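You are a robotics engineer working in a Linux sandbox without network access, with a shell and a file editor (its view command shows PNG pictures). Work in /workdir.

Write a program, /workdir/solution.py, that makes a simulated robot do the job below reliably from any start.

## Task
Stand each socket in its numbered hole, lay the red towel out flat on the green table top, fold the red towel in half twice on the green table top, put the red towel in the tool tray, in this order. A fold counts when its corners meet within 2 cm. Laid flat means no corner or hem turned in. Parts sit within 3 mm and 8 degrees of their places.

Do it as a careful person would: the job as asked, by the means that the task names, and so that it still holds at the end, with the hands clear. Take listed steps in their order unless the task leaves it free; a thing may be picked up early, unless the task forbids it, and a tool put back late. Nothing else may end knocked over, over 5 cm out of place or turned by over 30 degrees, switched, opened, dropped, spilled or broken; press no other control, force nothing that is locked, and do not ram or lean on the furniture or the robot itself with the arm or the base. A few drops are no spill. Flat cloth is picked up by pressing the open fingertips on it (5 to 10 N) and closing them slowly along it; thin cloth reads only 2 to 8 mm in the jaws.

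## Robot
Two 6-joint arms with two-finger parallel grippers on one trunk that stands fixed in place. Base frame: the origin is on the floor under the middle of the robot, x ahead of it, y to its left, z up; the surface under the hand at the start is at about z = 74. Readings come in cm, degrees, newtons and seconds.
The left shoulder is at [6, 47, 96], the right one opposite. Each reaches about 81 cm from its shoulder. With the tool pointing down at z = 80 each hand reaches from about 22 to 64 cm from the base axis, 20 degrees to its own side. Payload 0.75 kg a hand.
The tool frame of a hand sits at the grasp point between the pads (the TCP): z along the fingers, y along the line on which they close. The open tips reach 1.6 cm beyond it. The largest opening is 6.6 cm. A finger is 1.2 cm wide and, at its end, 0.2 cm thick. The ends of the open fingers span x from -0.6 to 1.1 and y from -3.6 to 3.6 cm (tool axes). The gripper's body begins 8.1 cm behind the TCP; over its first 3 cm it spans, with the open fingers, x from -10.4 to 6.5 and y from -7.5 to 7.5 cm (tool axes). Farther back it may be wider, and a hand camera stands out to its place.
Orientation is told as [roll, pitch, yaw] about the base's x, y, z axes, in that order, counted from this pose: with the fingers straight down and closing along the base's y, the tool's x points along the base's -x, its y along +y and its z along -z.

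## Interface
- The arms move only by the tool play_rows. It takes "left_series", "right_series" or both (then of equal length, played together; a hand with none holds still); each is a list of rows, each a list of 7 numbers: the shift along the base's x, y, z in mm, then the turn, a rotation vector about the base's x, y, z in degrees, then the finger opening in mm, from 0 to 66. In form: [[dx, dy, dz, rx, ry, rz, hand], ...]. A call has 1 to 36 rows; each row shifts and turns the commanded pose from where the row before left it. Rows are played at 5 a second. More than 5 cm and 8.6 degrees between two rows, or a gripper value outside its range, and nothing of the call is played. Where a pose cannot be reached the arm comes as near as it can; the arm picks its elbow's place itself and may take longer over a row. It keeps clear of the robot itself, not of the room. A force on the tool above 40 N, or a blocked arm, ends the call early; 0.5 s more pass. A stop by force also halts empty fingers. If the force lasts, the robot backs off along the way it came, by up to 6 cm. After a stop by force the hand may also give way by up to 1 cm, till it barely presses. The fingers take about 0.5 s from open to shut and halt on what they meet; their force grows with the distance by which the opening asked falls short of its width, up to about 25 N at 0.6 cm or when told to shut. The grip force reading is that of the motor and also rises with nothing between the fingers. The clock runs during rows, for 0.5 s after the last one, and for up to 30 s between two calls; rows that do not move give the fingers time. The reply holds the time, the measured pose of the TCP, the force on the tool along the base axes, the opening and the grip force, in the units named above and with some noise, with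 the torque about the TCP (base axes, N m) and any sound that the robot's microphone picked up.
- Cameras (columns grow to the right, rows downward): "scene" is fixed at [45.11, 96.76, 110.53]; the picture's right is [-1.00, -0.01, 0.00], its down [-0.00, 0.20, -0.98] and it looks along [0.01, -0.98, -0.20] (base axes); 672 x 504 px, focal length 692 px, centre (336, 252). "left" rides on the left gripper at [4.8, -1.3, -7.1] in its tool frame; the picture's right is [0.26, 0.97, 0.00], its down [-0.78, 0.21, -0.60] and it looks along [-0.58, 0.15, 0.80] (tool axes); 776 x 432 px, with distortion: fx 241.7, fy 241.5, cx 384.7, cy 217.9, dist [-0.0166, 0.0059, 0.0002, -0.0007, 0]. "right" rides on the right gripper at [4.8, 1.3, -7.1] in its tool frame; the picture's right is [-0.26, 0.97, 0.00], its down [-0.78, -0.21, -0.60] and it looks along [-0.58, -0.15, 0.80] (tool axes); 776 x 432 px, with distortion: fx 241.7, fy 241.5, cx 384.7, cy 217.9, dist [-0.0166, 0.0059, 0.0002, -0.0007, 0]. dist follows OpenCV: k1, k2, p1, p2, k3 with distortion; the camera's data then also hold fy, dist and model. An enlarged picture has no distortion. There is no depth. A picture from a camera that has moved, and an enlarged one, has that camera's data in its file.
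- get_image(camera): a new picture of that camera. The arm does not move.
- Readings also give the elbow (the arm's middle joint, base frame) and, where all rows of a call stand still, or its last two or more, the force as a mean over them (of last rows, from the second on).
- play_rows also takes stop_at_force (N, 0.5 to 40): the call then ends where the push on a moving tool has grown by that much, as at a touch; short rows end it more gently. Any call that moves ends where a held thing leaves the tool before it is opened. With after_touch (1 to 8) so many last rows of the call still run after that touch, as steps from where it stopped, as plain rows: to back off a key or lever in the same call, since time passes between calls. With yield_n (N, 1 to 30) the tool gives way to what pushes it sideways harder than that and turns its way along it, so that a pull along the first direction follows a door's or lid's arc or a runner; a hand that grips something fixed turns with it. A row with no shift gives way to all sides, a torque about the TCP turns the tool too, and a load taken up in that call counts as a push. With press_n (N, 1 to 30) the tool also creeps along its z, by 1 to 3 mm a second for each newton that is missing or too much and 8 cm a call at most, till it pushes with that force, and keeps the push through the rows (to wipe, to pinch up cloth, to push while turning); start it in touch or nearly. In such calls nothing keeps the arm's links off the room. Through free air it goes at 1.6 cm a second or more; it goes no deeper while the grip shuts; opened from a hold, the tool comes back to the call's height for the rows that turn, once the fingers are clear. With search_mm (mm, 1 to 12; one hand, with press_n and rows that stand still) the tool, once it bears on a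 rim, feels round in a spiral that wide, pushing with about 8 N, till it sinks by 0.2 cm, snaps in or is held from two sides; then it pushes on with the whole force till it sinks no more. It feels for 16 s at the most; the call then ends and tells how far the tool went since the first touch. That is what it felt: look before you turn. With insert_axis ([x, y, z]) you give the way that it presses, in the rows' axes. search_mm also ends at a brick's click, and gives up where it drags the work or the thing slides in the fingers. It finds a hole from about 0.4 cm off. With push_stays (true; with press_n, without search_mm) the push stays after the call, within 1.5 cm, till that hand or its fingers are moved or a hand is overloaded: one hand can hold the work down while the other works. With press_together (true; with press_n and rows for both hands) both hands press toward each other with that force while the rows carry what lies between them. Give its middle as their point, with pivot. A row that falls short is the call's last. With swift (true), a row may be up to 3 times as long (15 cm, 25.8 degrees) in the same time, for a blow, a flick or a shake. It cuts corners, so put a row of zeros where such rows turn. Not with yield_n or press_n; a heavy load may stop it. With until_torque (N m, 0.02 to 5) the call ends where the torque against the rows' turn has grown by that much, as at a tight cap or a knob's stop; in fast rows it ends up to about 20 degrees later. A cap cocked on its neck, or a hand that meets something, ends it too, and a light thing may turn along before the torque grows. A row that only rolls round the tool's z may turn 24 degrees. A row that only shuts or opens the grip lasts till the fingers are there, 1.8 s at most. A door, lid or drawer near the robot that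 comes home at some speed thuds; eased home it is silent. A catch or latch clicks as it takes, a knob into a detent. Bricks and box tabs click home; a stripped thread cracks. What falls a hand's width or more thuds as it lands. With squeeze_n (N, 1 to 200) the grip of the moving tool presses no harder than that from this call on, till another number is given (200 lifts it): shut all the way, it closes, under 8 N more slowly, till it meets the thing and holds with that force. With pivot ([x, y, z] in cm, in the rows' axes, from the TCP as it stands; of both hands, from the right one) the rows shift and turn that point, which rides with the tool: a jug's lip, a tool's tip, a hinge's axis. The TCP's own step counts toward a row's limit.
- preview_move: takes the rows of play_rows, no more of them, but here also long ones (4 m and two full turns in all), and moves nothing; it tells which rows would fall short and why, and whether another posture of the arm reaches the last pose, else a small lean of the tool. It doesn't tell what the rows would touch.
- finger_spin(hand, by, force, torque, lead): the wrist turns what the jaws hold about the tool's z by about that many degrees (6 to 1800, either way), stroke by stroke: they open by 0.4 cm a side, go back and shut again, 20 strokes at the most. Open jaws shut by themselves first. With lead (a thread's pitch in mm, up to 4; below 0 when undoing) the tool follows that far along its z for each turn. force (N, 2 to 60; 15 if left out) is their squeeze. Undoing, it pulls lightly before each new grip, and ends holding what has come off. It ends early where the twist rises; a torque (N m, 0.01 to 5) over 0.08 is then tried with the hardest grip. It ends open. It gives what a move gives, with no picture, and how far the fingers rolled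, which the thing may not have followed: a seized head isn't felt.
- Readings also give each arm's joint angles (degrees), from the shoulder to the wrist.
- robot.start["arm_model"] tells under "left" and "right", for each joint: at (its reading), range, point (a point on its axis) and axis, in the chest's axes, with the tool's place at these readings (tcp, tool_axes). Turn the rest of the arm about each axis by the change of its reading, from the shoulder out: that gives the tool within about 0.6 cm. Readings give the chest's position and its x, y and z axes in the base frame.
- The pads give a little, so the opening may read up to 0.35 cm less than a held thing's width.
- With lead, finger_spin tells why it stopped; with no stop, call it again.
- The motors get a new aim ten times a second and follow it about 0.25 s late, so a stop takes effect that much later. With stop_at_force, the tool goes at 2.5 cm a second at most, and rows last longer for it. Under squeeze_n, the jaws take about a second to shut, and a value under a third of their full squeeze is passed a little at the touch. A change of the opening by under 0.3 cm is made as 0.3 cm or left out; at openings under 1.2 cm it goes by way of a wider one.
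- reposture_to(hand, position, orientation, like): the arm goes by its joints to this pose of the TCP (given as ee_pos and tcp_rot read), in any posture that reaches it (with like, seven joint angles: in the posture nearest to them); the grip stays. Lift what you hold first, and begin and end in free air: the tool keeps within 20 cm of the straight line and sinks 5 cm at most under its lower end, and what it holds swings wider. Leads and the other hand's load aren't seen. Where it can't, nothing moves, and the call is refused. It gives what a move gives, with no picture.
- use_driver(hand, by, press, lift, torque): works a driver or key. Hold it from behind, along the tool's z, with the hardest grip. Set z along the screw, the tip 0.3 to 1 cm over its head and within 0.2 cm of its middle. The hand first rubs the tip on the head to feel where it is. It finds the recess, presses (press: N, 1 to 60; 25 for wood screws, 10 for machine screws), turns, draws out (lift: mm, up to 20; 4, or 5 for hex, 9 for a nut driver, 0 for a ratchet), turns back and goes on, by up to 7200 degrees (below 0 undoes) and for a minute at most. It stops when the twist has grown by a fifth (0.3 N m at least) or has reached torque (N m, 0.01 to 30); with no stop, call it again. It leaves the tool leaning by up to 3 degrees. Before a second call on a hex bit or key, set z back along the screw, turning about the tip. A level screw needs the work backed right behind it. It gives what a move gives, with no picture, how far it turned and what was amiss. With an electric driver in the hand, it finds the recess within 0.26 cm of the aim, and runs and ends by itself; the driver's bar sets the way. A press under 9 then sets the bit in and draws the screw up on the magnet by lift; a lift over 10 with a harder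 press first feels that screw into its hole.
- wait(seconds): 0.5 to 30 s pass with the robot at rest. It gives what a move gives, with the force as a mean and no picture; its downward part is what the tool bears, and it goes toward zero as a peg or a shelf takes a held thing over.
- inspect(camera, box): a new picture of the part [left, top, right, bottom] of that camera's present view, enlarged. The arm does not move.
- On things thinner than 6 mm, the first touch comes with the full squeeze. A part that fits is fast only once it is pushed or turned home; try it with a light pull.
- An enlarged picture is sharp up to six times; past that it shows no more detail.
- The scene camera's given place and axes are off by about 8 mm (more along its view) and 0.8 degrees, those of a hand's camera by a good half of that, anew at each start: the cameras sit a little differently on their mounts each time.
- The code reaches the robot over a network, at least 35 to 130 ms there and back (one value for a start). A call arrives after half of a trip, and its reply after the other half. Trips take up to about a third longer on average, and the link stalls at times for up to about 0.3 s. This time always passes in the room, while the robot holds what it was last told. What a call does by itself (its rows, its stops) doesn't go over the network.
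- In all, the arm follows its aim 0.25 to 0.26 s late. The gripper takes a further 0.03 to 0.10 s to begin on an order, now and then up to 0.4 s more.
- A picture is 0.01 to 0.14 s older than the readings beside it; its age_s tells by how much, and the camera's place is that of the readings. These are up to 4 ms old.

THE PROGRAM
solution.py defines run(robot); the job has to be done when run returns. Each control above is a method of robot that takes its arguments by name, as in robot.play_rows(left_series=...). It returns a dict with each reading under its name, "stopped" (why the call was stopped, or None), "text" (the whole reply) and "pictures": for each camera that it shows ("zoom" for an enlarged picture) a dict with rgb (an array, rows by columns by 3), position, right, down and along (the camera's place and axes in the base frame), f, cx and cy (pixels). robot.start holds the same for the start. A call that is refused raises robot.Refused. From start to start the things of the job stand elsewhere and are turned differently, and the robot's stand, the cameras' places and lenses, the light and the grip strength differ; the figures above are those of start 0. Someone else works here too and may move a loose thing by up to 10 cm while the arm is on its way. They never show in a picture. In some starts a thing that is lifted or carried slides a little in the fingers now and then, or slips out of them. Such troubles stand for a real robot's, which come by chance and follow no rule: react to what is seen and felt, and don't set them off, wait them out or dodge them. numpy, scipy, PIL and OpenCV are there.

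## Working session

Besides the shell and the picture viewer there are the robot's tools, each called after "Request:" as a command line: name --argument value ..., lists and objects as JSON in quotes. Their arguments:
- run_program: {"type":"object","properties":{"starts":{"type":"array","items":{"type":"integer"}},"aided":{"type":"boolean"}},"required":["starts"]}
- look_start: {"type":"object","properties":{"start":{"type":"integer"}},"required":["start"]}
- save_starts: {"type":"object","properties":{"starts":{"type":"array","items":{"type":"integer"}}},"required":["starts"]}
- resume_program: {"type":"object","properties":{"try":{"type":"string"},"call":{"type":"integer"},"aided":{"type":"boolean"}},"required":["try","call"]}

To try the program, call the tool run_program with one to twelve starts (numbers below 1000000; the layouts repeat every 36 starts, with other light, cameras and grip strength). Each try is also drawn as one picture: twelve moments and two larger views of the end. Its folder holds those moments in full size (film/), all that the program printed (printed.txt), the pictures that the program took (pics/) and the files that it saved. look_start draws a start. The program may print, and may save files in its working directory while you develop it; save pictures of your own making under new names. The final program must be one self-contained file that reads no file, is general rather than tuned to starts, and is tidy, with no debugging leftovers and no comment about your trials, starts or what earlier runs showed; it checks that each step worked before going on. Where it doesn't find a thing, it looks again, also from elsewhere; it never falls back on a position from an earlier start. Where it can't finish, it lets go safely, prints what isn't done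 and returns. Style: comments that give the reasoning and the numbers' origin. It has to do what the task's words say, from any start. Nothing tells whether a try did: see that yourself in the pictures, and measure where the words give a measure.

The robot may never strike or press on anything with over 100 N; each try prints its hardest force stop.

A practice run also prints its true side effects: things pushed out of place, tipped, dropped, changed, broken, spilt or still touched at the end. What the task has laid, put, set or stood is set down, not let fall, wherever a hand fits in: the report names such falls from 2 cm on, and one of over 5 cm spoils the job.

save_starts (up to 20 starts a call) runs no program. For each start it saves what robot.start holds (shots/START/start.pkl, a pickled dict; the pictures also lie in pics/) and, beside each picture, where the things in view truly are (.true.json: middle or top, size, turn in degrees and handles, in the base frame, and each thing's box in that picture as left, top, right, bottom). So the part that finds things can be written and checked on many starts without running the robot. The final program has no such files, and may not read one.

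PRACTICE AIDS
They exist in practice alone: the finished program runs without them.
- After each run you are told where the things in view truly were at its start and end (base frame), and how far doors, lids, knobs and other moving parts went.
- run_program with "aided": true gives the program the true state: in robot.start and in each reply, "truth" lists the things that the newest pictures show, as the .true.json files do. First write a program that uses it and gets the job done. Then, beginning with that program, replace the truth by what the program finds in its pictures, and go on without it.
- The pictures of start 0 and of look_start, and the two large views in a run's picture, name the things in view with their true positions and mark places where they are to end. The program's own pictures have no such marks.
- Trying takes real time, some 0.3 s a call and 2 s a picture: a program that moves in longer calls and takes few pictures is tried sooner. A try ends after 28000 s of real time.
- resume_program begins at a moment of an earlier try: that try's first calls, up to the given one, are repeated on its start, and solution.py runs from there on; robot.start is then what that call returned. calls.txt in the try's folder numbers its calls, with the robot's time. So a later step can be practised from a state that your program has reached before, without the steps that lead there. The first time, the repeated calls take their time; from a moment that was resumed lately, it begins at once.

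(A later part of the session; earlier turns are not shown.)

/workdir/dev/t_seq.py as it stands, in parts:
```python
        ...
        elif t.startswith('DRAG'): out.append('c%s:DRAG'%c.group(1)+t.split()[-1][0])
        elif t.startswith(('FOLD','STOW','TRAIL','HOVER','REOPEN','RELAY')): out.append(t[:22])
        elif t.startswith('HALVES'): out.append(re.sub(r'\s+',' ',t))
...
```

```bash
cd /workdir/dev && sed -i "s/'REOPEN','RELAY'/'PEEL','BITE'/" t_seq.py && python3 t_seq.py '028_*'
```

```text
028_start108 a375| c161:DRAGN a697| c181:DRAGN a750| c194:12 out s42 a1148/f0| FLAT@319 FOLD1 True a595/f1| MEET fold1 a [-0.3 -0.1] [-0.8 -0.5] b [ -0.1 -39.3] [ -0.6 -39.7] max 39.81 FOLD2 True [ 42.6 -26. BITE 1.54 tip [ 42.49  a333| MEET fold2 a [ 0.6 17.4] [-0.7 -0.6] b [ 2. -2.1] [ 0.7 -20.1] max 20.11 PEEL left [0 1] [38.31 TRAIL left a279| c298:N3 in s33 a284| c326:N3 in s35 a341| c354:NN out s32 a390| c381:N2 in s22 a387| c407:N2 in s36 a502| c438:N2 out s29 a958| c466:01 in s30 a810| c494:01 in s31 a864|
028_start109 SLIP SLIP a318| c203:3N out s27 a417| c229:3N in s32 a809| c258:NN out s25 a903| c284:32 in s29 a974| c311:12 in s38 a1111| c340:30 out s39 a1149/f0| FLAT@563 FOLD1 True a575/f1| MEET fold1 a [0.5 0.6] [0.2 0.3] b [ 0. 39.3] [-0.3 39. ] max 39.60 FOLD2 True [ 37.38 -26 BITE 1.63 tip [ 37.21  a290/f2| MEET fold2 a [0.4 0.5] [ 0. -0.4] b [-0.8 1.7] [-1.2 0.8] max 1.88 STOW True [ 38.9  -46. MEET stow a [0.2 0.1] [-0.6 -3. ] b [-0.8 3.4] [-1.6 0.3] max 3.49 a303| a301| STOW True [ 38.9  -46. MEET stow a [0.2 0.1] [-0.6 -2.9] b [-0.8 3.3] [-1.6 0.3] max 3.40 a303|
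028_start110 a340| c158:DRAGN a495| c171:2N out s31 a951| c199:30 in s38 a1127/f0| c227:12 MISS a1125/f0| c247:12 out s40 a1158/f0| FLAT@394 FOLD1 True a585/f1| MEET fold1 a [-0.5 0.4] [-0.8 -0.5] b [ -0.1 -38.6] [ -0.4 -39.5] max 39.50 FOLD2 True [ 37.11 -26 BITE 1.64 tip [ 36.61  a335| MEET fold2 a [-2.5 18. ] [-0.9 -0.2] b [ 1. -0.5] [ 2.6 -18.7] max 18.88 PEEL left [0 1] [33.05 TRAIL left a242| c351:NN out s24 a330| c379:02 in s25 a420| c405:N0 out s27 a440| c438:DRAGN a564| c451:20 in s50 a604| c484:10 out s30 a1067|
028_start111 a374| c150:DRAGN a443| c163:23 out s32 a1086| c191:12 in s40 a1085| c219:30 MISS a1110| c238:30 out s40 a1138/f0| FLAT@396 FOLD1 True a583/f1| MEET fold1 a [0.6 0.8] [0.2 0.6] b [-0.5 39.3] [-0.9 39.1] max 39.90 FOLD2 True [ 37.35 -26 BITE 1.86 tip [ 36.88  a292/f2| MEET fold2 a [0.6 0.7] [-0.1 -0.9] b [-0.6 1.2] [-1.3 -0.4] max 1.36 STOW True [ 39.2  -47. MEET stow a [0.4 0.6] [-0.6 -2.2] b [-0.6 2.6] [-1.6 -0.2] max 2.67 a306|
028_start112 a309| c185:DRAGN a626| c198:23 out s35 a1054| c228:30 in s36 a1127| c256:12 out s42 a1150/f0| FLAT@392 FOLD1 True a580/f1| MEET fold1 a [-0.5 0.6] [-0.3 -0.3] b [ -0.5 -38.9] [ -0.3 -39.8] max 39.80 FOLD2 True [ 37.2 -26. BITE 2.42 tip [ 36.93  a289/f2| MEET fold2 a [-1.1 0.8] [-0.3 -0.1] b [ 0.5 -0.7] [ 1.3 -1.6] max 2.19 STOW True [ 40.1  -45. MEET stow a [-0.3 1.8] [-0.2 0. ] b [ 1. -1.9] [ 1.1 -3.7] max 3.92 a309| a289| STOW True [ 40.1  -45. MEET stow a [-0.3 1.8] [-0.2 0.1] b [ 1.3 -1.8] [ 1.4 -3.5] max 3.94 a305| a293| STOW True [ 40.1  -45. MEET stow a [-0.4 1.7] [-0.2 0. ] b [ 1.4 -1.7] [ 1.6 -3.4] max 3.85 a308| a291| STOW True [ 40.1  -45. MEET stow a [-0.4 1.6] [-0.1 0. ] b [ 1.2 -1.8] [ 1.5 -3.4] max 3.76 a308| a289| STOW True [ 40.1  -45. MEET stow a [-0.3 1.6] [-0.2 0. ] b [ 1.3 -1.8] [ 1.4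 -3.4] max 3.76 a309| a295| STOW True [ 40.1  -45. MEET stow a [-0.2 1.6] [-0.2 0. ] b [ 1.3 -1.8] [ 1.3 -3.4] max 3.72 a310| a289| STOW True [ 40.1  -45. MEET stow a [-0.1 1.5] [-0.2 0.1] b [ 1.1 -1.9] [ 1. -3.3] max 3.61 a311| a295| STOW True [ 40.1  -45. MEET stow a [-0.1 1.5] [-0.2 0.1] b [ 1. -1.9] [ 0.9 -3.3] max 3.57 a311| a294| STOW True [ 40.1  -45. MEET stow a [0. 1.5] [-0.2 0.1] b [ 1. -1.9] [ 0.8 -3.3] max 3.54 a310| a292| STOW True [ 40.1  -45. MEET stow a [0. 1.4] [-0.2 0.1] b [ 1. -1.9] [ 0.8 -3.2] max 3.45 a308| a293|
028_start113 a371| c149:DRAGN a570| c169:DRAGN a596| c182:12 out s38 a1148/f0| FLAT@308 FOLD1 True a583/f1| MEET fold1 a [-0.3 0. ] [-0.4 -0.4] b [ -0.4 -39.1] [ -0.5 -39.5] max 39.51 FOLD2 True [ 37.68 -26 BITE 1.49 tip [ 37.18  a291/f2| MEET fold2 a [0. 0.2] [-0.4 -0.4] b [ 0.6 -0.2] [ 0.2 -0.8] max 0.82 STOW True [ 41.   -47. MEET stow a [0.3 0.7] [-0.3 -0.2] b [ 0.6 -1.6] [ 0. -2.5] max 2.50 a310| a302| STOW True [ 41.   -47. MEET stow a [0.1 1. ] [-0.3 -0.3] b [ 0.9 -1.6] [ 0.5 -2.9] max 2.94 a315| a293| STOW True [ 41.   -47. MEET stow a [0.1 1. ] [-0.2 -0.2] b [ 0.7 -1.7] [ 0.4 -2.9] max 2.93 a313| a294| STOW True [ 41.   -47. MEET stow a [0.1 1. ] [-0.3 -0.2] b [ 0.8 -1.7] [ 0.4 -2.9] max 2.93 a316| a295| STOW True [ 41.   -47. MEET stow a [0.1 1. ] [-0.2 -0.2] b [ 0.8 -1.7] [ 0.5 -2.9] max 2.94 a314| a297| STOW True [ 41.   -47. MEET stow a [0.2 1.1] [-0.2 -0.2] b [ 0.8 -1.7] [ 0.4 -3. ] max 3.03 a312| a305| STOW True [ 41.   -47. MEET stow a [0.1 1.1] [-0.2 -0.2] b [ 0.8 -1.7] [ 0.5 -3. ] max 3.04 a311| a295| STOW True [ 41.   -47. MEET stow a [0.1 1. ] [-0.3 -0.2] b [ 0.8 -1.7] [ 0.4 -2.9] max 2.93 a312| a298| STOW True [ 41.   -47. MEET stow a [0.2 1. ] [-0.2 -0.2] b [ 0.9 -1.7] [ 0.5 -2.9] max 2.94 a313| a296| STOW True [ 41.   -47.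 MEET stow a [0.1 1.1] [-0.3 -0.2] b [ 0.9 -1.6] [ 0.5 -2.9] max 2.94 a312| a299| STOW True [ 41.   -47. MEET stow a [0.2 1. ] [-0.2 -0.2] b [ 0.8 -1.7] [ 0.4 -2.9] max 2.93 a312| a305|
028_start114 a303| c145:23 out s35 a981| c175:12 key MISS key a970| c194:12 key MISS key a972| c213:12 key MISS key a972| c232:30 in s35 a1044| c260:12 out s41 a1138/f0| FLAT@411 FOLD1 True a580| MEET fold1 a [-0.1 -0.6] [-0.8 -1.1] b [ -0.3 -39.2] [ -1. -39.7] max 40.32 PEEL left [0 1] [32.62 TRAIL left a474| c339:N3 in s37 a655| c376:DRAGN a652| c389:23 in s30 a974| c417:32 in s29 a1045| c445:30 in s40 a1109| c475:12 out s42 a1125/f0| c504:03 in s39 a1153/f0|
028_start115 a312| c210:DRAGN a364| c223:23 out s27 a734| c251:30 in s41 a1025| c281:12 out s40 a1139/f0| FLAT@445 FOLD1 True a577/f1| MEET fold1 a [-0.4 0.3] [-0.2 0. ] b [ 0. -39.3] [ 0.2 -39.6] max 39.60 FOLD2 True [ 37.66 -26 BITE 3.00 tip [ 37.4   a290/f2| MEET fold2 a [-1.1 2.6] [-0.3 0. ] b [1.9 0.5] [ 2.7 -2.1] max 3.66 STOW True [ 39.8  -47. MEET stow a [-0.7 2.8] [-0.3 0.1] b [2.1 0.1] [ 2.5 -2.6] max 3.89 a306| a296| STOW True [ 39.8  -47. MEET stow a [-0.6 2.7] [-0.2 0.1] b [2.1 0. ] [ 2.5 -2.6] max 3.82 a308| a294| STOW False [ 39.8  -47
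028_start116 
028_start117 a313| c171:23 out s24 a944| c199:10 in s29 a1041| c226:12 in s39 a1145| c255:21 in s41 a1009| c283:30 out s39 a1146/f0| FLAT@465 FOLD1 True a580/f1| MEET fold1 a [0.3 0.1] [0.5 0. ] b [-0.5 39.4] [-0.3 39.3] max 39.40 FOLD2 True [ 37.27 -26 BITE 2.68 tip [ 36.9   a292/f2| MEET fold2 a [0.3 0.1] [ 1.5 -2.8] b [-2.7 2.3] [-1.5 -0.6] max 3.72 STOW True [ 41.9  -48. MEET stow a [0.2 0. ] [ 0.6 -3.8] b [-2.3 3.6] [-1.9 -0.2] max 4.38 a310|
028_start118 SLIP
028_start119 a342| c222:DRAGN a425| c235:23 out s30 a1043| c262:10 MISS a1068| c282:12 in s36 a1125/f0| c310:30 MISS a1129/f0| c330:30 MISS a1131/f0| c350:30 out s40 a1132/f0| FLAT@531 FOLD1 True a576/f1| MEET fold1 a [0.9 0.6] [0.5 0.5] b [ 0.9 39.4] [ 0.5 39.3] max 39.92 FOLD2 True [ 36.87 -26 BITE 1.49 tip [ 36.37  a292/f2| MEET fold2 a [0.9 0.6] [ 0.2 -0.8] b [-0.8 1.6] [-1.5 0.2] max 1.97 STOW True [ 38.9  -46. MEET stow a [0.5 0.4] [-0.2 -1.6] b [-0.2 3.4] [-0.9 1.4] max 3.41 a304|
```

```bash
cd /workdir/dev && cat p3_sockets.py
```

```text
from p2_vision import *  # dev


# ---------------------------------------------------------------------------- the first look round

def looking(arm, place, tilt=0, roll=0):
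    """A pose that leans out from the shoulder by tilt and is rolled about the fingers (degrees).
    The camera looks 36 degrees ahead of the fingers, so at a tilt of -25 it sees almost straight down."""
    place = np.array(place, float)
    return place, hand_axes(arm.radial(place), tilt * DEG) @ about_z(roll * DEG)


def survey(rig):
    """Look over the table with both hands and calibrate them; gives the right hand's views.
    The poses differ in reach, tilt and roll, so that the error of every joint shows."""
    tour = [(((38, 14, 95), -20, 0), ((45, -46, 95), -25, 0)),
            (((50, 18, 90), 15, 50), ((38, -44, 93), -15, -30)),
            (((42, 22, 88), -15, -50), ((55, -47, 95), -20, 0)),
            (((55, 22, 87), 20, 0), ((66, -44, 90), 20, 25)),
            (((46, 20, 90), 0, 0), ((52, -24, 90), 15, -55)),
            (((34, 30, 96), -10, 0), ((42, -2, 88), 5, 40))]
    calibration = Calibration(rig)
    for shift in ((0, 0, 0), (-2, 3, 3)):
        views = []
        for stops in tour:
            rig.move({arm: [looking(arm, np.add(place, shift), *turns)] for arm, (place, *turns) in zip(rig.arms, stops)}, rest=2)
            views += [rig.look(arm) for arm in rig.arms]
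        for view in views:
            calibration.add(view)
        # A sound fit leaves half a pixel, and links every view to a few others.
        miss = calibration.solve()
        note('calibration', miss, len(calibration.links), *[a.errors for a in rig.arms])  # dev
        keep('errors', [a.errors for a in rig.arms])  # dev
        if miss < 1.5 and len(calibration.links) >= 12:
            rig.wall, rig.front = find_wall(views[1::2]), find_front(views)
            note('wall', rig.wall, rig.front)  # dev
            return views[1::2]
    raise Trouble("the pictures of the table do not fit together")


def look_from(rig, stops):
    """The right hand's views from these places, each with a tilt and a roll; the jaws stay as they are."""
    views = []
    for place, tilt, roll in stops:
        place = at_height(np.maximum(place[:2], [30, rig.wall + 13]), place[2])
        rig.travel(rig.right, looking(rig.right, place, tilt, roll), rest=2)
        views.append(rig.look(rig.right))
    return views


def tray_views(rig, tray):
    """Three views of where the tray was last seen, or else of the table's right end."""
    middle = np.array([42, rig.wall + 17]) if tray is None else tray[:2]
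    rig.jaws({rig.right: [FULL_OPEN]})
    return look_from(rig, [(at_height(middle + shift, 93), tilt, roll)
                           for shift, tilt, roll in (((6, 2), -25, 0), ((-2, 4), -15, -25), ((9, -3), -20, 20))])


# ---------------------------------------------------------------------------- the sockets

TILTS = np.array([15, 20, 25, 30, 35, 40]) * DEG     # beyond 40 the camera comes down on the sockets
HEADINGS = np.arange(-90, 91, 10) * DEG
# The fingers cross a socket's axis 0.6 below its top and end 0.8 beyond it. That leaves them
# half a cm over the block when the socket is home.
GRIP_HEIGHT = SOCKET_HEIGHT - 0.6
CARRY_HEIGHT = 81.2         # of a carried socket's foot: the arm may sag by 1.8, and sockets reach to 78.8
EASY_REACH = 66.5           # from the shoulder; with a tilt of 35 degrees this leaves 4 cm in hand
# Where to aim in turn, outward and sideways from a hole's middle. Chamfer and play catch a socket
# within 0.15, and a picture tells distance worse than direction.
HOLE_AIMS = [(0, 0), (-0.13, 0), (0.13, 0), (0, 0.12), (0, -0.12), (-0.26, 0), (0.26, 0), (0, 0)]
TURN_OVER = np.array([-32, 44]) * DEG       # the tilts at which bracket and camera still clear the tray's rim


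def gripping(foot, axes):
    return foot + GRIP_HEIGHT * UP - (TIP - 0.8) * axes[:, 2], axes


def astride(centre, heading, tilt):
    """The pose with the fingertips either side of a socket's centre, and 0.6 beyond it."""
    axes = hand_axes(heading, tilt)
    return centre - (TIP - 0.6) * axes[:, 2], axes


def hooking(place, axes, depth=1.2):
    """The pose with the shut fingertips this deep in a hole, through the middle of its mouth."""
    return at_height(place, BLOCK_TOP) + (depth / -axes[2, 2] - TIP) * axes[:, 2], axes


class Sockets:
    """Stands the sockets in the block, with the right hand. Holes that are out of reach or too
    near the wall are brought nearer: the fingertips, shut in an empty hole, slide the block, and
    slide it back before the last holes are filled."""

    def __init__(self, rig, views):
        self.rig, self.arm = rig, rig.right
        self.empty = list(range(5))
        self.towel = find_red(views, Plan(BENCH_LOW, BENCH_HIGH, 1.0))
        self.tray, self.standing = None, {}
        self.block = find_block(views[2:5], self.empty)
        self.read_tray(views[:3])
        self.home = None            # where the block is to end
        self.grip = None            # the held socket's foot and axis, in the tool's axes
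        self.stood_up = {}          # sockets that had fallen over, with the heading at which they were turned

    # ------------------------------------------------------------ looking

    def in_tray(self, places):
        return self.tray is not None and beyond(self.tray, TRAY_SIZE, places) < 0

    def floor(self, place):
        return TRAY_FLOOR if self.in_tray(place) else TABLE

    def open_ground(self, places):
        """Where a socket may have got to: the tray and the table, but not what the block hides."""
        return ((beyond(self.block, BLOCK_SIZE, places) > 0.7) & (places[..., 0] > self.rig.front + 2.5)
                & (places[..., 1] > self.rig.wall + 1.5))

    def read_tray(self, views, strays=False):
        """Tell the standing sockets apart by their widths; the jaws check this later."""
        tray = find_tray(views)
        self.tray = self.tray if tray is None else tray
        found = find_sockets(views, lambda place: self.in_tray(place) or (
            strays and self.open_ground(place) and beyond(self.block, BLOCK_SIZE, place) > 2))
        cost = np.array([[(circle[2] + 0.12 - SOCKET_WIDTHS[i]) ** 2 for circle in found] for i in self.empty])
        self.standing = {self.empty[row]: at_height(found[column], self.floor(found[column]))
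                         for row, column in zip(*optimize.linear_sum_assignment(cost))}
        note('tray', self.tray, 'standing', self.standing, 'found', *found)  # dev

    def look_at_block(self):
        """Find the block anew: from just short of where it should be, then from farther off. If
        someone has moved it, its home has moved with it."""
        middle = np.array([68, -45]) if self.block is None else self.block[:2]
        out = middle - self.arm.shoulder[:2]
        near = self.arm.shoulder[:2] + unit(out) * min(norm(out) - 7, 61)
        views = []
        if self.grip is None:
            self.rig.jaws({self.arm: [FULL_OPEN]})
        for stops in ([(at_height(near, 90), 15, 0)],
                      [(at_height(near + [-5, 7], 93), 0, -20), (at_height(near + [-5, -7], 93), 0, 20)],
                      [((52, -22, 93), 0, -30), ((50, -48, 96), -15, 0)]):
            views += look_from(self.rig, stops)
            block = find_block(views, self.empty, self.block)
            if block is not None:
                self.block = block
                return
        raise Trouble("the socket block was not found")

    def follow_block(self):
        """Find a block that is not where it was left. Someone has moved it, and so its home."""
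        before = self.block
        self.look_at_block()
        if norm(self.block[:2] - before[:2]) > 2:
            self.home = self.home + self.block[:2] - before[:2]

    # ------------------------------------------------------------ what the arm can reach

    def headings(self, foot, tilt):
        """The headings at which a socket standing here can be held and lifted, the best first."""
        def ease(heading):
            axes = hand_axes(heading, tilt)
            return self.rig.fits(self.arm, gripping(foot, axes), gripping(at_height(foot, CARRY_HEIGHT), axes))

        eases = {heading: ease(heading) for heading in HEADINGS}
        return sorted((heading for heading in HEADINGS if eases[heading] > 0),
                      key=lambda heading: 0.05 * abs(heading - self.arm.radial(foot)) - min(eases[heading], 8 * DEG))

    def seat(self, index, shift=0):
        return at_height(placed(self.block, HOLES[index]) + shift, BLOCK_TOP - HOLE_DEPTH)

    def reaches(self, index, shift=0, tilts=TILTS[:-1]):
        return any(self.headings(self.seat(index, shift), tilt) for tilt in tilts[::-1])

    def choose_grip(self, foot, seat):
        """Axes for picking up and for setting down. They share their tilt, so the socket arrives
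        upright; the least tilt that will do gives the camera the best view of the hole."""
        for tilt in TILTS:
            for there, here in itertools.product(self.headings(seat, tilt)[:3], self.headings(foot, tilt)):
                start, goal = (gripping(at_height(place, CARRY_HEIGHT), hand_axes(heading, tilt))
                               for place, heading in ((foot, here), (seat, there)))
                if min(self.arm.margin(pose) for pose in self.rig.way(start, goal, 0)) > 0:
                    return start[1], goal[1]
        return None

    # ------------------------------------------------------------ sliding the block

    def clearance(self, shift):
        """The gaps that the shifted block leaves to wall and tray, and the area of towel in its way."""
        block = self.block + np.r_[shift, np.zeros(4)]
        edge = placed(block, border(BLOCK_SIZE, 2.0))
        return (edge[:, 1].min() - self.rig.wall, beyond(self.tray, TRAY_SIZE, edge).min(),
                (beyond(block, BLOCK_SIZE, self.towel) < 0).sum())

    def fetching_shift(self, holes):
        """The shift that brings these holes within easy reach. The block stays off the wall. Only
        where it must, it pushes the towel aside, or nudges the tray by up to 3 of the 5 cm allowed."""
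        least, best = min(1.0, self.clearance(np.zeros(2))[0] - 0.05), (np.inf, None)
        for step in ring(1.0, 24):
            for shift in np.arange(17)[:, None] * step:
                gap, tray_gap, cloth = self.clearance(shift)
                if gap < least or tray_gap < -3:
                    break
                places = placed(self.block, HOLES[holes]) + shift
                far = norm(places - self.arm.shoulder[:2]).max() - EASY_REACH
                cost = (max(far, 0) + 2 * max(far - 3, 0) + max(self.rig.wall + 8 - places[:, 1].min(), 0)
                        + 1.5 * max(1.5 - tray_gap, 0) + 0.6 * np.sqrt(cloth) + 0.1 * norm(shift))
                best = min(best, (cost, shift), key=lambda choice: choice[0])
        return best[1]

    def hook_path(self, index, shift):
        """Places and axes for sliding the block by a hole, each with the least tilt that reaches.
        The fingertips cross half the hole before they draw the block along."""
        way = shift + (HOLE_WIDTHS[index] / 2 - 0.7) * unit(shift)
        places = placed(self.block, HOLES[index]) + np.linspace(0, 1, 2 + int(norm(shift) / 5))[:, None] * way
        for swing in np.array([0, -20, -40]) * DEG:
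            heading = self.arm.radial(places[0]) + swing
            axes = [next((hand_axes(heading, tilt) for tilt in np.r_[TILTS, 45 * DEG] if self.rig.fits(
                self.arm, *[hooking(place, hand_axes(heading, tilt), depth) for depth in (1.2, -3.5)]) > 0), None)
                for place in places]
            if all(each is not None for each in axes):
                return places, axes
        return None

    def slide_block(self, shift):
        """Slide the block, and look where it has got to. It turns least if the hole lies on the line
        of the slide, and ahead of the centre of its weight."""
        rig, arm = self.rig, self.arm
        # The widest socket weighs about as much as the block.
        weights = np.array([(width / SOCKET_WIDTHS[-1]) ** 2 * (i not in self.empty) for i, width in enumerate(SOCKET_WIDTHS)])
        centre = placed(self.block, weights @ HOLES / (1 + weights.sum()))

        def lever(index):
            along, across = own(np.r_[centre, bearing(shift)], placed(self.block, HOLES[index]))
            return abs(across) - 0.3 * along

        for index in sorted(self.empty, key=lever):
            path = self.hook_path(index, shift)
            if path is not None:
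                break
        else:
            return False
        places, axes = path
        note('slide', index, shift, 'from', self.block, 'tilts', [int(np.arccos(-a[2, 2]) / DEG + .5) for a in axes])  # dev
        rig.travel(arm, hooking(places[0], axes[0], -3.5), opening=0.0, rest=1)
        seen, length = refine_block(rig.look(arm), self.block, self.empty)
        note('slide look', seen, length)  # dev
        if length < 15:
            self.follow_block()
            return True
        places = places + placed(seen, HOLES[index]) - places[0]
        rig.go(arm, hooking(places[0], axes[0], -1.0), speed=6)
        rig.go(arm, hooking(places[0], axes[0]), speed=3)
        note('hooked', arm.tip(), hooking(places[0], axes[0])[0] - arm.pose()[0])  # dev
        if arm.tip()[2] < seen[3] - 0.5:
            for place, turned in zip(places[1:], axes[1:]):
                rig.go(arm, hooking(place, turned), speed=5)
                note('slid', arm.tip(), hooking(place, turned)[0] - arm.pose()[0], arm.force)  # dev
            self.block = seen + np.r_[shift, np.zeros(4)]
        self.withdraw(5)
        self.look_at_block()
        note('slid to', self.block)  # dev
        return True

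    def slide_home(self):
        """Slide the block back to within 1.5 cm, or as far as its empty holes stay within reach."""
        way = self.home - self.block[:2]
        for shift in np.arange(norm(way) - 1.5, 1, -0.4)[:, None] * unit(way):
            if all(self.reaches(index, shift) for index in self.empty) and self.slide_block(shift):
                return True
        return False

    def withdraw(self, distance):
        place, axes = self.arm.pose()
        self.rig.go(self.arm, (place + distance * unit(UP - axes[:, 2]), axes), speed=8)

    # ------------------------------------------------------------ one socket

    def holding(self, index):
        """The pads give, so the jaws read a mm less than the socket's width."""
        return abs(self.arm.opening + 0.1 - SOCKET_WIDTHS[index]) < 0.3

    def held(self):
        place, axes = self.arm.pose()
        return place + axes @ self.grip[0], axes @ self.grip[1]

    def note_grip(self, foot, axis):
        place, axes = self.arm.pose()
        self.grip = axes.T @ (foot - place), axes.T @ axis

    def close_on(self, index, foot, axis):
< truncated lines 290-336 >
...       A true fit finds over half of the outline. False if there is none, or the socket sits askew."""
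        same, slid = (refine_socket(view, *self.held(), SOCKET_WIDTHS[index], np.array(spread))
                      for spread in ([0.05, 0.05, 0.05, 0.008], [0.3, 0.3, 0.4, 0.1]))
        note('check grip', same[0] - self.held()[0], same[2], slid[0] - self.held()[0], slid[1], slid[2])  # dev
        foot, axis, share = slid if slid[2] > same[2] + 0.08 else same
        self.note_grip(foot, axis)
        return share > 0.45

    def from_hole(self, index):
        return self.held()[0] - block_points(self.block, HOLES[index])

    def over_hole(self, index, axes, height):
        """The pose near axes that holds the socket upright, its foot this high over its hole."""
        axes = turn(np.cross(axes @ self.grip[1], UP)) @ axes
        return block_points(self.block, HOLES[index]) + height * UP - axes @ self.grip[0], axes

    def steer(self, index, offset, **options):
        """Take the socket's foot to this offset from the mouth of its hole."""
        axes = self.over_hole(index, self.arm.pose()[1], 0)[1]
        target = block_points(self.block, HOLES[index]) + offset
        self.rig.go(self.arm, self.arm.steered(self.grip[0], target, axes), speed=3, **options)
        note('steer', offset, self.from_hole(index), self.arm.force)  # dev

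    def enter(self, index, aim):
        """Line the socket up just over its hole and dip it in; True if it has entered.
        The dip is the shoulder's alone: it is on its way down already, so no dead band shows, and
        a socket that lands on the rim stays there, pressed with a few newtons."""
        arm = self.arm
        out = unit(at_height(self.held()[0] - arm.shoulder, 0))
        lean = (arm.shoulder[2] - BLOCK_TOP) / norm(self.held()[0][:2] - arm.shoulder[:2])

        def on_arc(height):
            return (aim[0] + lean * height) * out + aim[1] * np.cross(UP, out) + height * UP

        for height in (0.9, 0.5, 0.4, 0.35, 0.3):
            now = self.from_hole(index)
            if now[2] > max(height, 0.5) + 0.15 or norm(now - on_arc(now[2])) > 0.05:
                self.steer(index, on_arc(min(height, now[2] - 0.05)))
        self.rig.go(arm, arm.dipped(arm.pose(), self.from_hole(index)[2] + 0.85), speed=2, rest=1)
        note('dip', aim, self.from_hole(index), arm.force)  # dev
        return self.from_hole(index)[2] < -0.35

    def push_home(self, index):
        """Lower an entered socket until it sinks no more, let go and look; True if it is seated."""
        for _ in range(3):
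            before = self.from_hole(index)
            self.steer(index, np.r_[before[:2], -HOLE_DEPTH - 0.4], rest=1)
            if not 0.3 - HOLE_DEPTH < self.from_hole(index)[2] < before[2] - 0.1:
                break
        # A socket that jams half way mostly drops home once the jaws no longer bend it sideways.
        if self.from_hole(index)[2] > -0.6:
            return False
        foot, axis = self.held()
        self.let_go(index)
        view = self.rig.look(self.arm)
        seat = at_height(foot, self.block[3] - HOLE_DEPTH)
        down, up = (refine_socket(view, *guess, SOCKET_WIDTHS[index], np.array([0.1, 0.1, 0.1, 0.02]), hidden=HOLE_DEPTH)
                    for guess in ((seat, UP), (foot, axis)))
        foot, axis, share = up if up[2] > down[2] + 0.1 else down
        note('seated', down[0] - seat, down[2], up[0] - seat, up[1], up[2])  # dev
        if foot[2] < seat[2] + 0.4 and share > 0.42:
            return True
        self.close_on(index, foot, axis)
        return False

    def insert(self, index, axes):
        """Bring the held socket over its hole and lower it in; True once it is seated.
        Socket and hole are measured in the same picture, so the arm's own errors drop out."""
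        rig, arm = self.rig, self.arm
        height, level = CARRY_HEIGHT - BLOCK_TOP, self.block[3]
        rig.travel(arm, self.over_hole(index, axes, height), height=0)
        for aim in HOLE_AIMS:
            if not self.holding(index):
                return False
            if self.from_hole(index)[2] > 3:
                rig.go(arm, self.over_hole(index, axes, 2.4), speed=8, rest=1)
            view = rig.look(arm)
            if not self.check_grip(view, index):
                return False
            block, length = refine_block(view, np.r_[self.block[:3], level], self.empty)
            note('over hole', block, length)  # dev
            if length < 15:
                self.follow_block()
                if not self.reaches(index, tilts=TILTS):
                    return False
                rig.travel(arm, self.over_hole(index, axes, height), height=0)
                continue
            self.block = block
            note('foot', self.from_hole(index))  # dev
            if norm(self.from_hole(index)[:2]) > 0.7:
                rig.go(arm, self.over_hole(index, axes, 1.8), speed=5)
                note('again', self.from_hole(index))  # dev
            if self.enter(index, aim) and self.push_home(index):
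                return True
            place, turned = arm.pose()
            rig.go(arm, (place + (2.2 - self.from_hole(index)[2]) * UP, turned), speed=4, rest=1)
        return False

    def place(self, index):
        grips = self.choose_grip(self.standing[index], self.seat(index))
        note('PLACE', index, grips and [int(np.arccos(-a[2, 2]) / DEG + .5) for a in grips], grips and [int(bearing(a[:, 2]) / DEG) for a in grips], 'R', norm(self.seat(index)[:2] - self.arm.shoulder[:2]))  # dev
        if grips is None:
            raise Trouble("no grip takes the %d socket to its hole" % SOCKET_NAMES[index])
        foot = self.standing[index]
        try:
            if self.pick(index, grips[0]) and self.insert(index, grips[1]):
                self.empty.remove(index)
        finally:
            if index in self.empty: note('NOT PLACED', index, self.arm.opening, TRUTH.get(['thirteen', 'seventeen', 'nineteen', 'twenty-two', 'twenty-seven'][index] + ' millimetre socket'))  # dev
            if self.grip is not None and self.holding(index):
                self.put_back(index, foot, grips[0])
            self.grip = None
            self.withdraw(4.5)

    def put_back(self, index, foot, axes):
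        """Stand the held socket where it was taken from."""
        axes = turn(np.cross(axes @ self.grip[1], UP)) @ axes
        place = foot - axes @ self.grip[0]
        self.rig.travel(self.arm, (place + 2.5 * UP, axes), height=place[2] + CARRY_HEIGHT - foot[2])
        self.rig.go(self.arm, (place - 0.2 * UP, axes), speed=3, rest=1)
        self.standing[index] = at_height(self.held()[0], foot[2])
        self.let_go(index)

    # ------------------------------------------------------------ a socket that has fallen over

    def room(self, points):
        """How far points of the hand stay from the wall, and from sockets and block unless above them."""
        low = points[points[:, 2] < TRAY_FLOOR + SOCKET_HEIGHT + 1.5]
        return min(points[:, 1].min() - self.rig.wall, beyond(self.block, BLOCK_SIZE, low).min(initial=9),
                   *[norm(low[:, :2] - foot[:2]).min(initial=9) - SOCKET_WIDTHS[i] / 2 for i, foot in self.standing.items()])

    def can_turn_over(self, place, heading):
        """Whether there is room to turn a socket over here, off the rim and the towel."""
        poses = (astride(at_height(place, self.floor(place) + height), heading, tilt)
                 for height in (1.3, 4) for tilt in np.linspace(*TURN_OVER, 4))
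        return (place[0] > self.rig.front + 5 and abs(beyond(self.tray, TRAY_SIZE, place)) > 3.5
                and norm(self.towel - place[:2]).min(initial=9) > 4
                and all(self.rig.fits(self.arm, pose) > 0 and self.room(hand_points(pose, 5.0)) > 2 for pose in poses))

    def quarter_turn(self, index, place, heading, lying):
        """Turn a socket over by most of a quarter turn; the end that points toward heading goes up.
        It is set down 14 degrees short, on an edge, and rocks on by itself, which moves it by 0.4."""
        rig, arm, width = self.rig, self.arm, SOCKET_WIDTHS[index]
        before, after = np.array([width, SOCKET_HEIGHT])[::1 if lying else -1] / 2
        short = np.pi / 2 - np.ptp(TURN_OVER)
        start = at_height(place, self.floor(place) + before + 0.2)
        end = at_height(place[:2] + 0.4 * direction(heading), self.floor(place) + after * np.cos(short) + before * np.sin(short) - 0.1)
        rig.go(arm, astride(start + 1.5 * UP, heading, TURN_OVER[0]), speed=8, opening=width + 1.6)
        rig.go(arm, astride(start, heading, TURN_OVER[0]), speed=4)
        rig.settle({arm: astride(start, heading, TURN_OVER[0])}, within=0.25, tries=2)
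        rig.jaws({arm: [0.0, 0.0]})
        note('quarter', arm.opening, arm.pose()[0] - astride(start, heading, TURN_OVER[0])[0])  # dev
        if self.holding(index):
            rig.go(arm, *[astride(end + 1.5 * UP, heading, tilt) for tilt in np.linspace(*TURN_OVER, 4)], speed=6)
            rig.go(arm, astride(end, heading, TURN_OVER[1]), speed=3, rest=1)
        self.let_go(index)
        rig.go(arm, *[astride(end + 2.5 * UP, heading, tilt) for tilt in np.linspace(*TURN_OVER, 4)[::-1]], speed=6)

    def turn_over(self, index, place, heading, lyings):
        """Turn a socket by quarter turns; lyings tells for each whether it begins on its side."""
        self.rig.travel(self.arm, astride(at_height(place, TABLE + 7), heading, TURN_OVER[0]))
        for lying in lyings:
            self.quarter_turn(index, place, heading, lying)
        self.withdraw(4.5)

    def shift_lying(self, index, place, yaw):
        """Lay a lying socket where there is room to turn it over. The jaws take it by its flanks or
        by its ends, whichever keeps the fingers farther from the rim and from other things."""
        rig, arm, width = self.rig, self.arm, SOCKET_WIDTHS[index]
        spots = [(self.tray[:2] + radius * way, arm.radial(place) + swing * DEG)
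                 for radius in (3, 6, 9, 16, 19, 23, 28) for swing in (0, -30, 30, -60, 60, -90, 90) for way in ring(1.0, 16)]
        spot = next((spot for spot in spots if self.can_turn_over(*spot)), None)
        centre, choices = at_height(place, self.floor(place) + width / 2 + 0.2), []
        for quarter, tilt in itertools.product(range(4), np.array([0, 15, -15, 30]) * DEG):
            pose, span = astride(centre, yaw + quarter * np.pi / 2, tilt), (width, SOCKET_HEIGHT)[quarter % 2] + 1.2
            points = hand_points(pose, span)
            if spot and rig.fits(arm, pose) > 0:
                rim = np.abs(beyond(self.tray, TRAY_SIZE - 0.3, points[:2])).min()
                choices.append((min(self.room(points), rim, 1.0) - abs(tilt), quarter * np.pi / 2, tilt, span))
        if not choices:
            raise Trouble("the %d socket has fallen where it cannot be stood up" % SOCKET_NAMES[index])
        _, swing, tilt, span = max(choices)
        # The socket is the same end for end, so the hand takes the nearer of two headings.
        heading = arm.radial(spot[0]) + wrap(2 * (spot[1] + swing - arm.radial(spot[0]))) / 2
        goal = at_height(spot[0], self.floor(spot[0]) + width / 2)
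        note('SHIFT', place, yaw, swing, tilt, spot)  # dev
        rig.travel(arm, astride(centre + 2 * UP, yaw + swing, tilt), opening=span)
        rig.go(arm, astride(centre, yaw + swing, tilt), speed=3, rest=1)
        rig.jaws({arm: [0.0, 0.0]})
        if arm.opening > 1.5 and rig.travel(arm, astride(goal + 2 * UP, heading, tilt), height=83, speed=10):
            rig.go(arm, astride(goal, heading, tilt), speed=3, rest=1)
        rig.jaws({arm: [span, span]})
        self.withdraw(4.5)

    def search(self, index, widely):
        """Look for a socket that is not where it was. If it lies on its side, set about standing it up."""
        rig, width = self.rig, SOCKET_WIDTHS[index]
        views = tray_views(rig, self.tray)
        if widely:
            views += look_from(rig, [((60, -52, 92), 0, 0), ((56, -30, 92), -10, 0), ((40, -22, 93), -20, 0)])
            self.towel = find_red(views, Plan(BENCH_LOW, BENCH_HIGH, 1.0))
        self.read_tray(views, strays=True)
        if index in self.standing or self.tray is None:
            return None
        lying = find_lying(views, width, lambda places: np.all(
            [self.open_ground(places)] + [norm(places - foot[:2]) > SOCKET_WIDTHS[i] / 2 + 0.7 for i, foot in self.standing.items()], 0))
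        if lying is None:
            return None
        out = norm(lying[:2] - self.arm.shoulder[:2])
        view, = look_from(rig, [(at_height(self.arm.shoulder[:2] + min(out, 58) * direction(self.arm.radial(lying)), 85),
                                 np.interp(out, [45, 62], [-25, 10]), 0)])
        centre = at_height(lying, self.floor(lying) + width / 2)
        yaw = lying_yaw(view, centre, width)
        note('LYING', lying, yaw, TRUTH.get(['thirteen', 'seventeen', 'nineteen', 'twenty-two', 'twenty-seven'][index] + ' millimetre socket'))  # dev
        for heading in (yaw, yaw + np.pi):
            if self.can_turn_over(centre, heading):
                self.stood_up[index] = heading
                return self.turn_over(index, centre, heading, (True,))
        return self.shift_lying(index, centre, yaw)

    def run(self):
        if self.block is None:
            self.look_at_block()
        self.home = self.block[:2]
        slides, looks, fetched = 0, 0, False
        for _ in range(36):
            if not self.empty:
                return
            # Farthest first, so that no socket stands between the camera and the next hole.
            order = sorted(self.empty, key=lambda i: -norm(self.seat(i)[:2] - self.arm.shoulder[:2]))
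            # The last hole stays empty for sliding the block back.
            awkward = [i for i in order if not self.reaches(i, self.home - self.block[:2])][:len(order) - 1]
            wanted = awkward or order
            # Once the block has been slid, the steepest tilt is better than sliding it to and fro.
            tilts = TILTS if slides else TILTS[:-1]
            if slides < 8 and not awkward and not fetched and norm(self.home - self.block[:2]) > 3 and self.slide_home():
                slides += 1
            elif slides < 8 and not self.reaches(wanted[0], tilts=tilts) and self.fetch(wanted):
                slides, fetched = slides + 1, True
            elif wanted[0] in self.standing:
                self.place(wanted[0])
                fetched = False
            elif looks < 12:
                self.search(wanted[0], widely=looks > 0)
                looks += 1
            else:
                raise Trouble("the %d socket was not found" % SOCKET_NAMES[wanted[0]])
        raise Trouble("the %d socket does not go in" % SOCKET_NAMES[self.empty[0]])

    def fetch(self, holes):
        shift = self.fetching_shift(holes)
        return norm(shift) > 0.5 and self.slide_block(shift)
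```

```bash
cd /workdir/dev && sed -n 286,340p p3_sockets.py; cut -c1-260 ../runs/028_start116/notes.txt | head -70
```

```text
        place, axes = self.arm.pose()
        self.grip = axes.T @ (foot - place), axes.T @ axis

    def close_on(self, index, foot, axis):
        """Shut the jaws on a socket and measure how it sits in them."""
        self.rig.jaws({self.arm: [0.0, 0.0]})
        place, axes = self.arm.pose()
        # Shutting has drawn the socket to the middle between the jaws.
        foot = foot - axes[:, 1] * ((foot + GRIP_HEIGHT * axis - place) @ axes[:, 1])
        foot, axis, share = refine_socket(self.rig.look(self.arm), foot, axis, SOCKET_WIDTHS[index],
                                          np.array([0.12, 0.12, 0.04, 0.008]))
        self.note_grip(foot, axis)
        note('in hand', self.arm.opening, *self.grip, share)  # dev

    def let_go(self, index):
        self.rig.jaws({self.arm: [SOCKET_WIDTHS[index] + 1.4] * 2})
        self.grip = None

    def pick(self, index, axes):
        """Grip a socket and lift it; True if it is in the hand then."""
        rig, arm, width = self.rig, self.arm, SOCKET_WIDTHS[index]
        foot = self.standing.pop(index)
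        rig.travel(arm, gripping(foot + 4.5 * UP, axes), opening=width + 2.6, rest=1)
        view = rig.look(arm)
        tops = [top for top in socket_tops(view, foot[2] + SOCKET_HEIGHT) if norm(top[:2] - foot[:2]) < 1.5]
        note('pick', index, foot, 'seen', *tops)  # dev
        if not tops:
            return False
        foot = at_height(tops[0], foot[2])
        if index in self.stood_up and not shows_hexagon(view, foot + SOCKET_HEIGHT * UP, width):
            self.turn_over(index, foot, self.stood_up.pop(index), (False, True))
            return False
        rig.go(arm, gripping(foot + 1.5 * UP, axes), speed=8)
        rig.go(arm, gripping(foot, axes), speed=4)
        rig.settle({arm: gripping(foot, axes)}, within=0.3, tries=2)
        foot, _, share = refine_socket(rig.look(arm), foot, UP, width, np.array([0.25, 0.25, 0.08, 1e-3]))
        note('at socket', arm.pose()[0] - gripping(foot, axes)[0], share)  # dev
        self.close_on(index, foot, UP)
        gripped = int(np.abs(SOCKET_WIDTHS - 0.1 - arm.opening).argmin())
        if gripped != index or not self.holding(index):
            if self.holding(gripped) and gripped in self.standing:
                self.standing[index], self.standing[gripped] = self.standing[gripped], foot
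            self.let_go(max(index, gripped))
            return False
        place, turned = arm.pose()
        rig.go(arm, (place + (CARRY_HEIGHT - foot[2]) * UP, turned), speed=10)
        return self.holding(index)

    def check_grip(self, view, index):
        """Measure the socket in the hand again; widely, if the picture shows that it has slid.
        A true fit finds over half of the outline. False if there is none, or the socket sits askew."""
        same, slid = (refine_socket(view, *self.held(), SOCKET_WIDTHS[index], np.array(spread))
                      for spread in ([0.05, 0.05, 0.05, 0.008], [0.3, 0.3, 0.4, 0.1]))
        note('check grip', same[0] - self.held()[0], same[2], slid[0] - self.held()[0], slid[1], slid[2])  # dev
        foot, axis, share = slid if slid[2] > same[2] + 0.08 else same
[c18 t24 w45] calibration 0.49 42 [ 0.02  0.   -0.01 -0.04  0.02 -0.01 -0.05  0.43  0.36 -0.01  0.   -0.  ] [-0.01 -0.01  0.01  0.05 -0.01 -0.03 -0.6  -0.3   0.68 -0.   -0.01 -0.  ]
[c18 t24 w46] wall -64.25 25.00
[c18 t24 w49] find_block [ 69.53 -47.77   5.29  76.66   0.    -0.  ] 129.91
[c18 t24 w50] find_tray [ 40.1  -48.1    1.57] 1.20
[c18 t24 w52] tray [ 40.1  -48.1    1.57] standing {0: array([ 44.98, -54.83,  74.4 ]), 1: array([ 34.39, -39.45,  74.4 ]), 2: array([ 39.93, -47.4 ,  74.4 ]), 3: array([ 34.48, -54.9 ,  74.4 ]), 4: array([ 44.87, -39.91,  74.4 ])} found [ 34.48 -54.9    2.95]
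[c18 t24 w52] PLACE 4 [30, 30] [50, -10] R 69.39
[c20 t33 w61] pick 4 [ 44.87 -39.91  74.4 ] seen [ 44.97 -39.83   3.65]
[c23 t36 w66] at socket [-0.04  0.02  0.03] 0.65
[c25 t38 w71] in hand 3.58 [1.48 0.02 3.56] [-0.5  -0.   -0.87] 0.54
[c29 t44 w87] check grip [-0.02 -0.    0.05] 0.70 [-0.02  0.    0.05] [-0. -0.  1.] 0.71
[c29 t44 w87] over hole [ 69.53 -47.78   5.29  76.7    0.    -0.  ] 24.03
[c29 t44 w87] foot [-0.22 -0.06  1.9 ]
[c30 t46 w90] steer [ 0.25 -0.03  0.9 ] [ 0.07 -0.17  0.79] [-12.3   1.    0. ]
[c31 t47 w92] steer [ 0.14 -0.02  0.5 ] [ 0.49 -0.13  0.97] [ 0.1  0.3 -0.3]
[c32 t48 w94] steer [ 0.11 -0.01  0.4 ] [-0.    0.04  0.24] [-3.2 -0.1 -0.1]
[c33 t49 w96] steer [ 0.05 -0.01  0.19] [-0.07  0.1   0.2 ] [-9.2  2.  -1.3]
[c34 t50 w97] steer [ 0.04 -0.    0.15] [-0.   -0.01  0.05] [-10.3   1.4   0.1]
[c35 t51 w100] dip (0, 0) [-0.05 -0.07 -0.37] [ 3.1  0.4 -0.2]
[c36 t53 w103] steer [-0.05 -0.07 -2.  ] [ 0.01 -0.08 -1.59] [-2.3  1.   3. ]
[c38 t55 w107] seated [ 0.06 -0.05 -0.  ] 0.79 [ 0.05 -0.05 -0.  ] [-0.01  0.    1.  ] 0.81
[c39 t57 w108] PLACE 3 [20, 20] [-90, 0] R 66.18
[c41 t60 w114] pick 3 [ 34.48 -54.9   74.4 ] seen
[c41 t60 w114] NOT PLACED 3 5.68 {'name': 'twenty-two millimetre socket', 'centre': [42.0, -59.2, 76.3], 'size': [3.1, 3.1, 3.8], 'yaw': -90.0, 'tilt': 0, 'foot_top_z': [74.4, 78.2]}
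[c49 t74 w131] find_tray [ 40.1  -48.1    1.57] 1.20
[c49 t74 w131] tray [ 40.1  -48.1    1.57] standing {0: array([ 44.99, -54.87,  74.4 ]), 1: array([ 34.4 , -39.47,  74.4 ]), 2: array([ 39.96, -47.42,  74.4 ]), 3: array([ 42.26, -59.02,  74.4 ])} found [ 34.4  -39.47   2.31] [ 39.96 -47.42   2.5 ] [ 42.26 -59
[c49 t74 w131] PLACE 3 [35, 35] [-90, 0] R 66.18
[c51 t78 w137] pick 3 [ 42.26 -59.02  74.4 ] seen
[c51 t78 w137] NOT PLACED 3 5.68 {'name': 'twenty-two millimetre socket', 'centre': [42.1, -59.2, 76.3], 'size': [3.1, 3.1, 3.8], 'yaw': -90.0, 'tilt': 0, 'foot_top_z': [74.4, 78.2]}
[c65 t99 w165] find_tray [ 40.1  -47.8    1.57] 1.22
[c65 t99 w165] tray [ 40.1  -47.8    1.57] standing {0: array([ 44.98, -54.79,  74.4 ]), 1: array([ 34.4 , -39.43,  74.4 ]), 2: array([ 39.95, -47.39,  74.4 ]), 3: array([ 42.3 , -58.99,  74.4 ])} found [ 34.4  -39.43   2.33] [ 39.95 -47.39   2.55] [ 42.3  -58
[c65 t99 w165] PLACE 3 [35, 35] [-90, 0] R 66.18
[c67 t106 w173] pick 3 [ 42.3  -58.99  74.4 ] seen
[c67 t106 w173] NOT PLACED 3 5.68 {'name': 'twenty-two millimetre socket', 'centre': [42.1, -59.2, 76.3], 'size': [3.1, 3.1, 3.8], 'yaw': -90.0, 'tilt': 0, 'foot_top_z': [74.4, 78.2]}
[c81 t127 w202] find_tray [ 40.1  -47.8    1.57] 1.22
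[c81 t127 w203] tray [ 40.1  -47.8    1.57] standing {0: array([ 44.96, -54.79,  74.4 ]), 1: array([ 34.38, -39.44,  74.4 ]), 2: array([ 39.94, -47.4 ,  74.4 ]), 3: array([ 42.25, -59.01,  74.4 ])} found [ 34.38 -39.44   2.37] [ 39.94 -47.4    2.56] [ 42.25 -5
[c81 t127 w203] PLACE 3 [35, 35] [-90, 0] R 66.18
[c83 t134 w210] pick 3 [ 42.25 -59.01  74.4 ] seen
[c83 t134 w210] NOT PLACED 3 5.68 {'name': 'twenty-two millimetre socket', 'centre': [42.1, -59.2, 76.3], 'size': [3.1, 3.1, 3.8], 'yaw': -90.0, 'tilt': 0, 'foot_top_z': [74.4, 78.2]}
[c97 t155 w238] find_tray [ 40.1  -47.8    1.57] 1.22
[c97 t155 w239] tray [ 40.1  -47.8    1.57] standing {0: array([ 44.96, -54.81,  74.4 ]), 1: array([ 34.38, -39.46,  74.4 ]), 2: array([ 39.94, -47.41,  74.4 ]), 3: array([ 42.28, -59.01,  74.4 ])} found [ 34.38 -39.46   2.37] [ 39.94 -47.41   2.55] [ 42.28 -5
[c97 t155 w239] PLACE 3 [35, 35] [-90, 0] R 66.18
[c99 t162 w248] pick 3 [ 42.28 -59.01  74.4 ] seen
[c99 t162 w248] NOT PLACED 3 5.68 {'name': 'twenty-two millimetre socket', 'centre': [42.1, -59.2, 76.3], 'size': [3.1, 3.1, 3.8], 'yaw': -90.0, 'tilt': 0, 'foot_top_z': [74.4, 78.2]}
[c113 t183 w276] find_tray [ 40.1  -47.8    1.57] 1.22
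[c113 t183 w276] tray [ 40.1  -47.8    1.57] standing {0: array([ 44.97, -54.8 ,  74.4 ]), 1: array([ 34.41, -39.46,  74.4 ]), 2: array([ 39.94, -47.41,  74.4 ]), 3: array([ 42.28, -59.01,  74.4 ])} found [ 34.41 -39.46   2.37] [ 39.94 -47.41   2.55] [ 42.28 -
[c113 t183 w276] PLACE 3 [35, 35] [-90, 0] R 66.18
[c115 t190 w283] pick 3 [ 42.28 -59.01  74.4 ] seen
[c115 t190 w283] NOT PLACED 3 5.68 {'name': 'twenty-two millimetre socket', 'centre': [42.1, -59.2, 76.3], 'size': [3.1, 3.1, 3.8], 'yaw': -90.0, 'tilt': 0, 'foot_top_z': [74.4, 78.2]}
[c129 t211 w312] find_tray [ 40.1  -47.8    1.57] 1.22
[c129 t211 w313] tray [ 40.1  -47.8    1.57] standing {0: array([ 44.99, -54.78,  74.4 ]), 1: array([ 34.4 , -39.45,  74.4 ]), 2: array([ 39.95, -47.39,  74.4 ]), 3: array([ 42.24, -59.02,  74.4 ])} found [ 34.4  -39.45   2.37] [ 39.95 -47.39   2.55] [ 42.24 -
[c129 t211 w313] PLACE 3 [35, 35] [-90, 0] R 66.18
[c131 t217 w320] pick 3 [ 42.24 -59.02  74.4 ] seen
[c131 t217 w320] NOT PLACED 3 5.68 {'name': 'twenty-two millimetre socket', 'centre': [42.1, -59.2, 76.3], 'size': [3.1, 3.1, 3.8], 'yaw': -90.0, 'tilt': 0, 'foot_top_z': [74.4, 78.2]}
[c145 t238 w346] find_tray [ 40.1  -47.8    1.57] 1.22
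[c145 t238 w347] tray [ 40.1  -47.8    1.57] standing {0: array([ 44.97, -54.83,  74.4 ]), 1: array([ 34.4 , -39.42,  74.4 ]), 2: array([ 39.94, -47.4 ,  74.4 ]), 3: array([ 42.26, -59.01,  74.4 ])} found [ 34.4  -39.42   2.36] [ 39.94 -47.4    2.55] [ 42.26 -
[c145 t238 w347] PLACE 3 [35, 35] [-90, 0] R 66.18
[c147 t245 w354] pick 3 [ 42.26 -59.01  74.4 ] seen
[c147 t245 w354] NOT PLACED 3 5.68 {'name': 'twenty-two millimetre socket', 'centre': [42.1, -59.2, 76.3], 'size': [3.1, 3.1, 3.8], 'yaw': -90.0, 'tilt': 0, 'foot_top_z': [74.4, 78.2]}
[c161 t266 w382] find_tray [ 40.1  -47.8    1.57] 1.22
[c161 t266 w382] tray [ 40.1  -47.8    1.57] standing {0: array([ 44.98, -54.8 ,  74.4 ]), 1: array([ 34.38, -39.41,  74.4 ]), 2: array([ 39.95, -47.39,  74.4 ]), 3: array([ 42.24, -58.98,  74.4 ])} found [ 34.38 -39.41   2.37] [ 39.95 -47.39   2.55] [ 42.24 -
[c161 t266 w382] PLACE 3 [35, 35] [-90, 0] R 66.18
[c163 t273 w391] pick 3 [ 42.24 -58.98  74.4 ] seen
[c163 t273 w391] NOT PLACED 3 5.68 {'name': 'twenty-two millimetre socket', 'centre': [42.1, -59.2, 76.3], 'size': [3.1, 3.1, 3.8], 'yaw': -90.0, 'tilt': 0, 'foot_top_z': [74.4, 78.2]}
[c177 t294 w420] find_tray [ 40.1  -47.8    1.57] 1.22
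[c177 t294 w420] tray [ 40.1  -47.8    1.57] standing {0: array([ 44.97, -54.81,  74.4 ]), 1: array([ 34.38, -39.46,  74.4 ]), 2: array([ 39.95, -47.4 ,  74.4 ]), 3: array([ 42.26, -59.03,  74.4 ])} found [ 34.38 -39.46   2.37] [ 39.95 -47.4    2.55] [ 42.26 -
[c177 t294 w420] PLACE 3 [35, 35] [-90, 0] R 66.18
[c179 t300 w428] pick 3 [ 42.26 -59.03  74.4 ] seen
[c179 t300 w428] NOT PLACED 3 5.68 {'name': 'twenty-two millimetre socket', 'centre': [42.1, -59.2, 76.3], 'size': [3.1, 3.1, 3.8], 'yaw': -90.0, 'tilt': 0, 'foot_top_z': [74.4, 78.2]}
[c193 t321 w457] find_tray [ 40.1  -47.8    1.57] 1.22
[c193 t321 w458] tray [ 40.1  -47.8    1.57] standing {0: array([ 44.98, -54.82,  74.4 ]), 1: array([ 34.39, -39.46,  74.4 ]), 2: array([ 39.96, -47.39,  74.4 ]), 3: array([ 42.25, -59.  ,  74.4 ])} found [ 34.39 -39.46   2.31] [ 39.96 -47.39   2.55] [ 42.25 -
```

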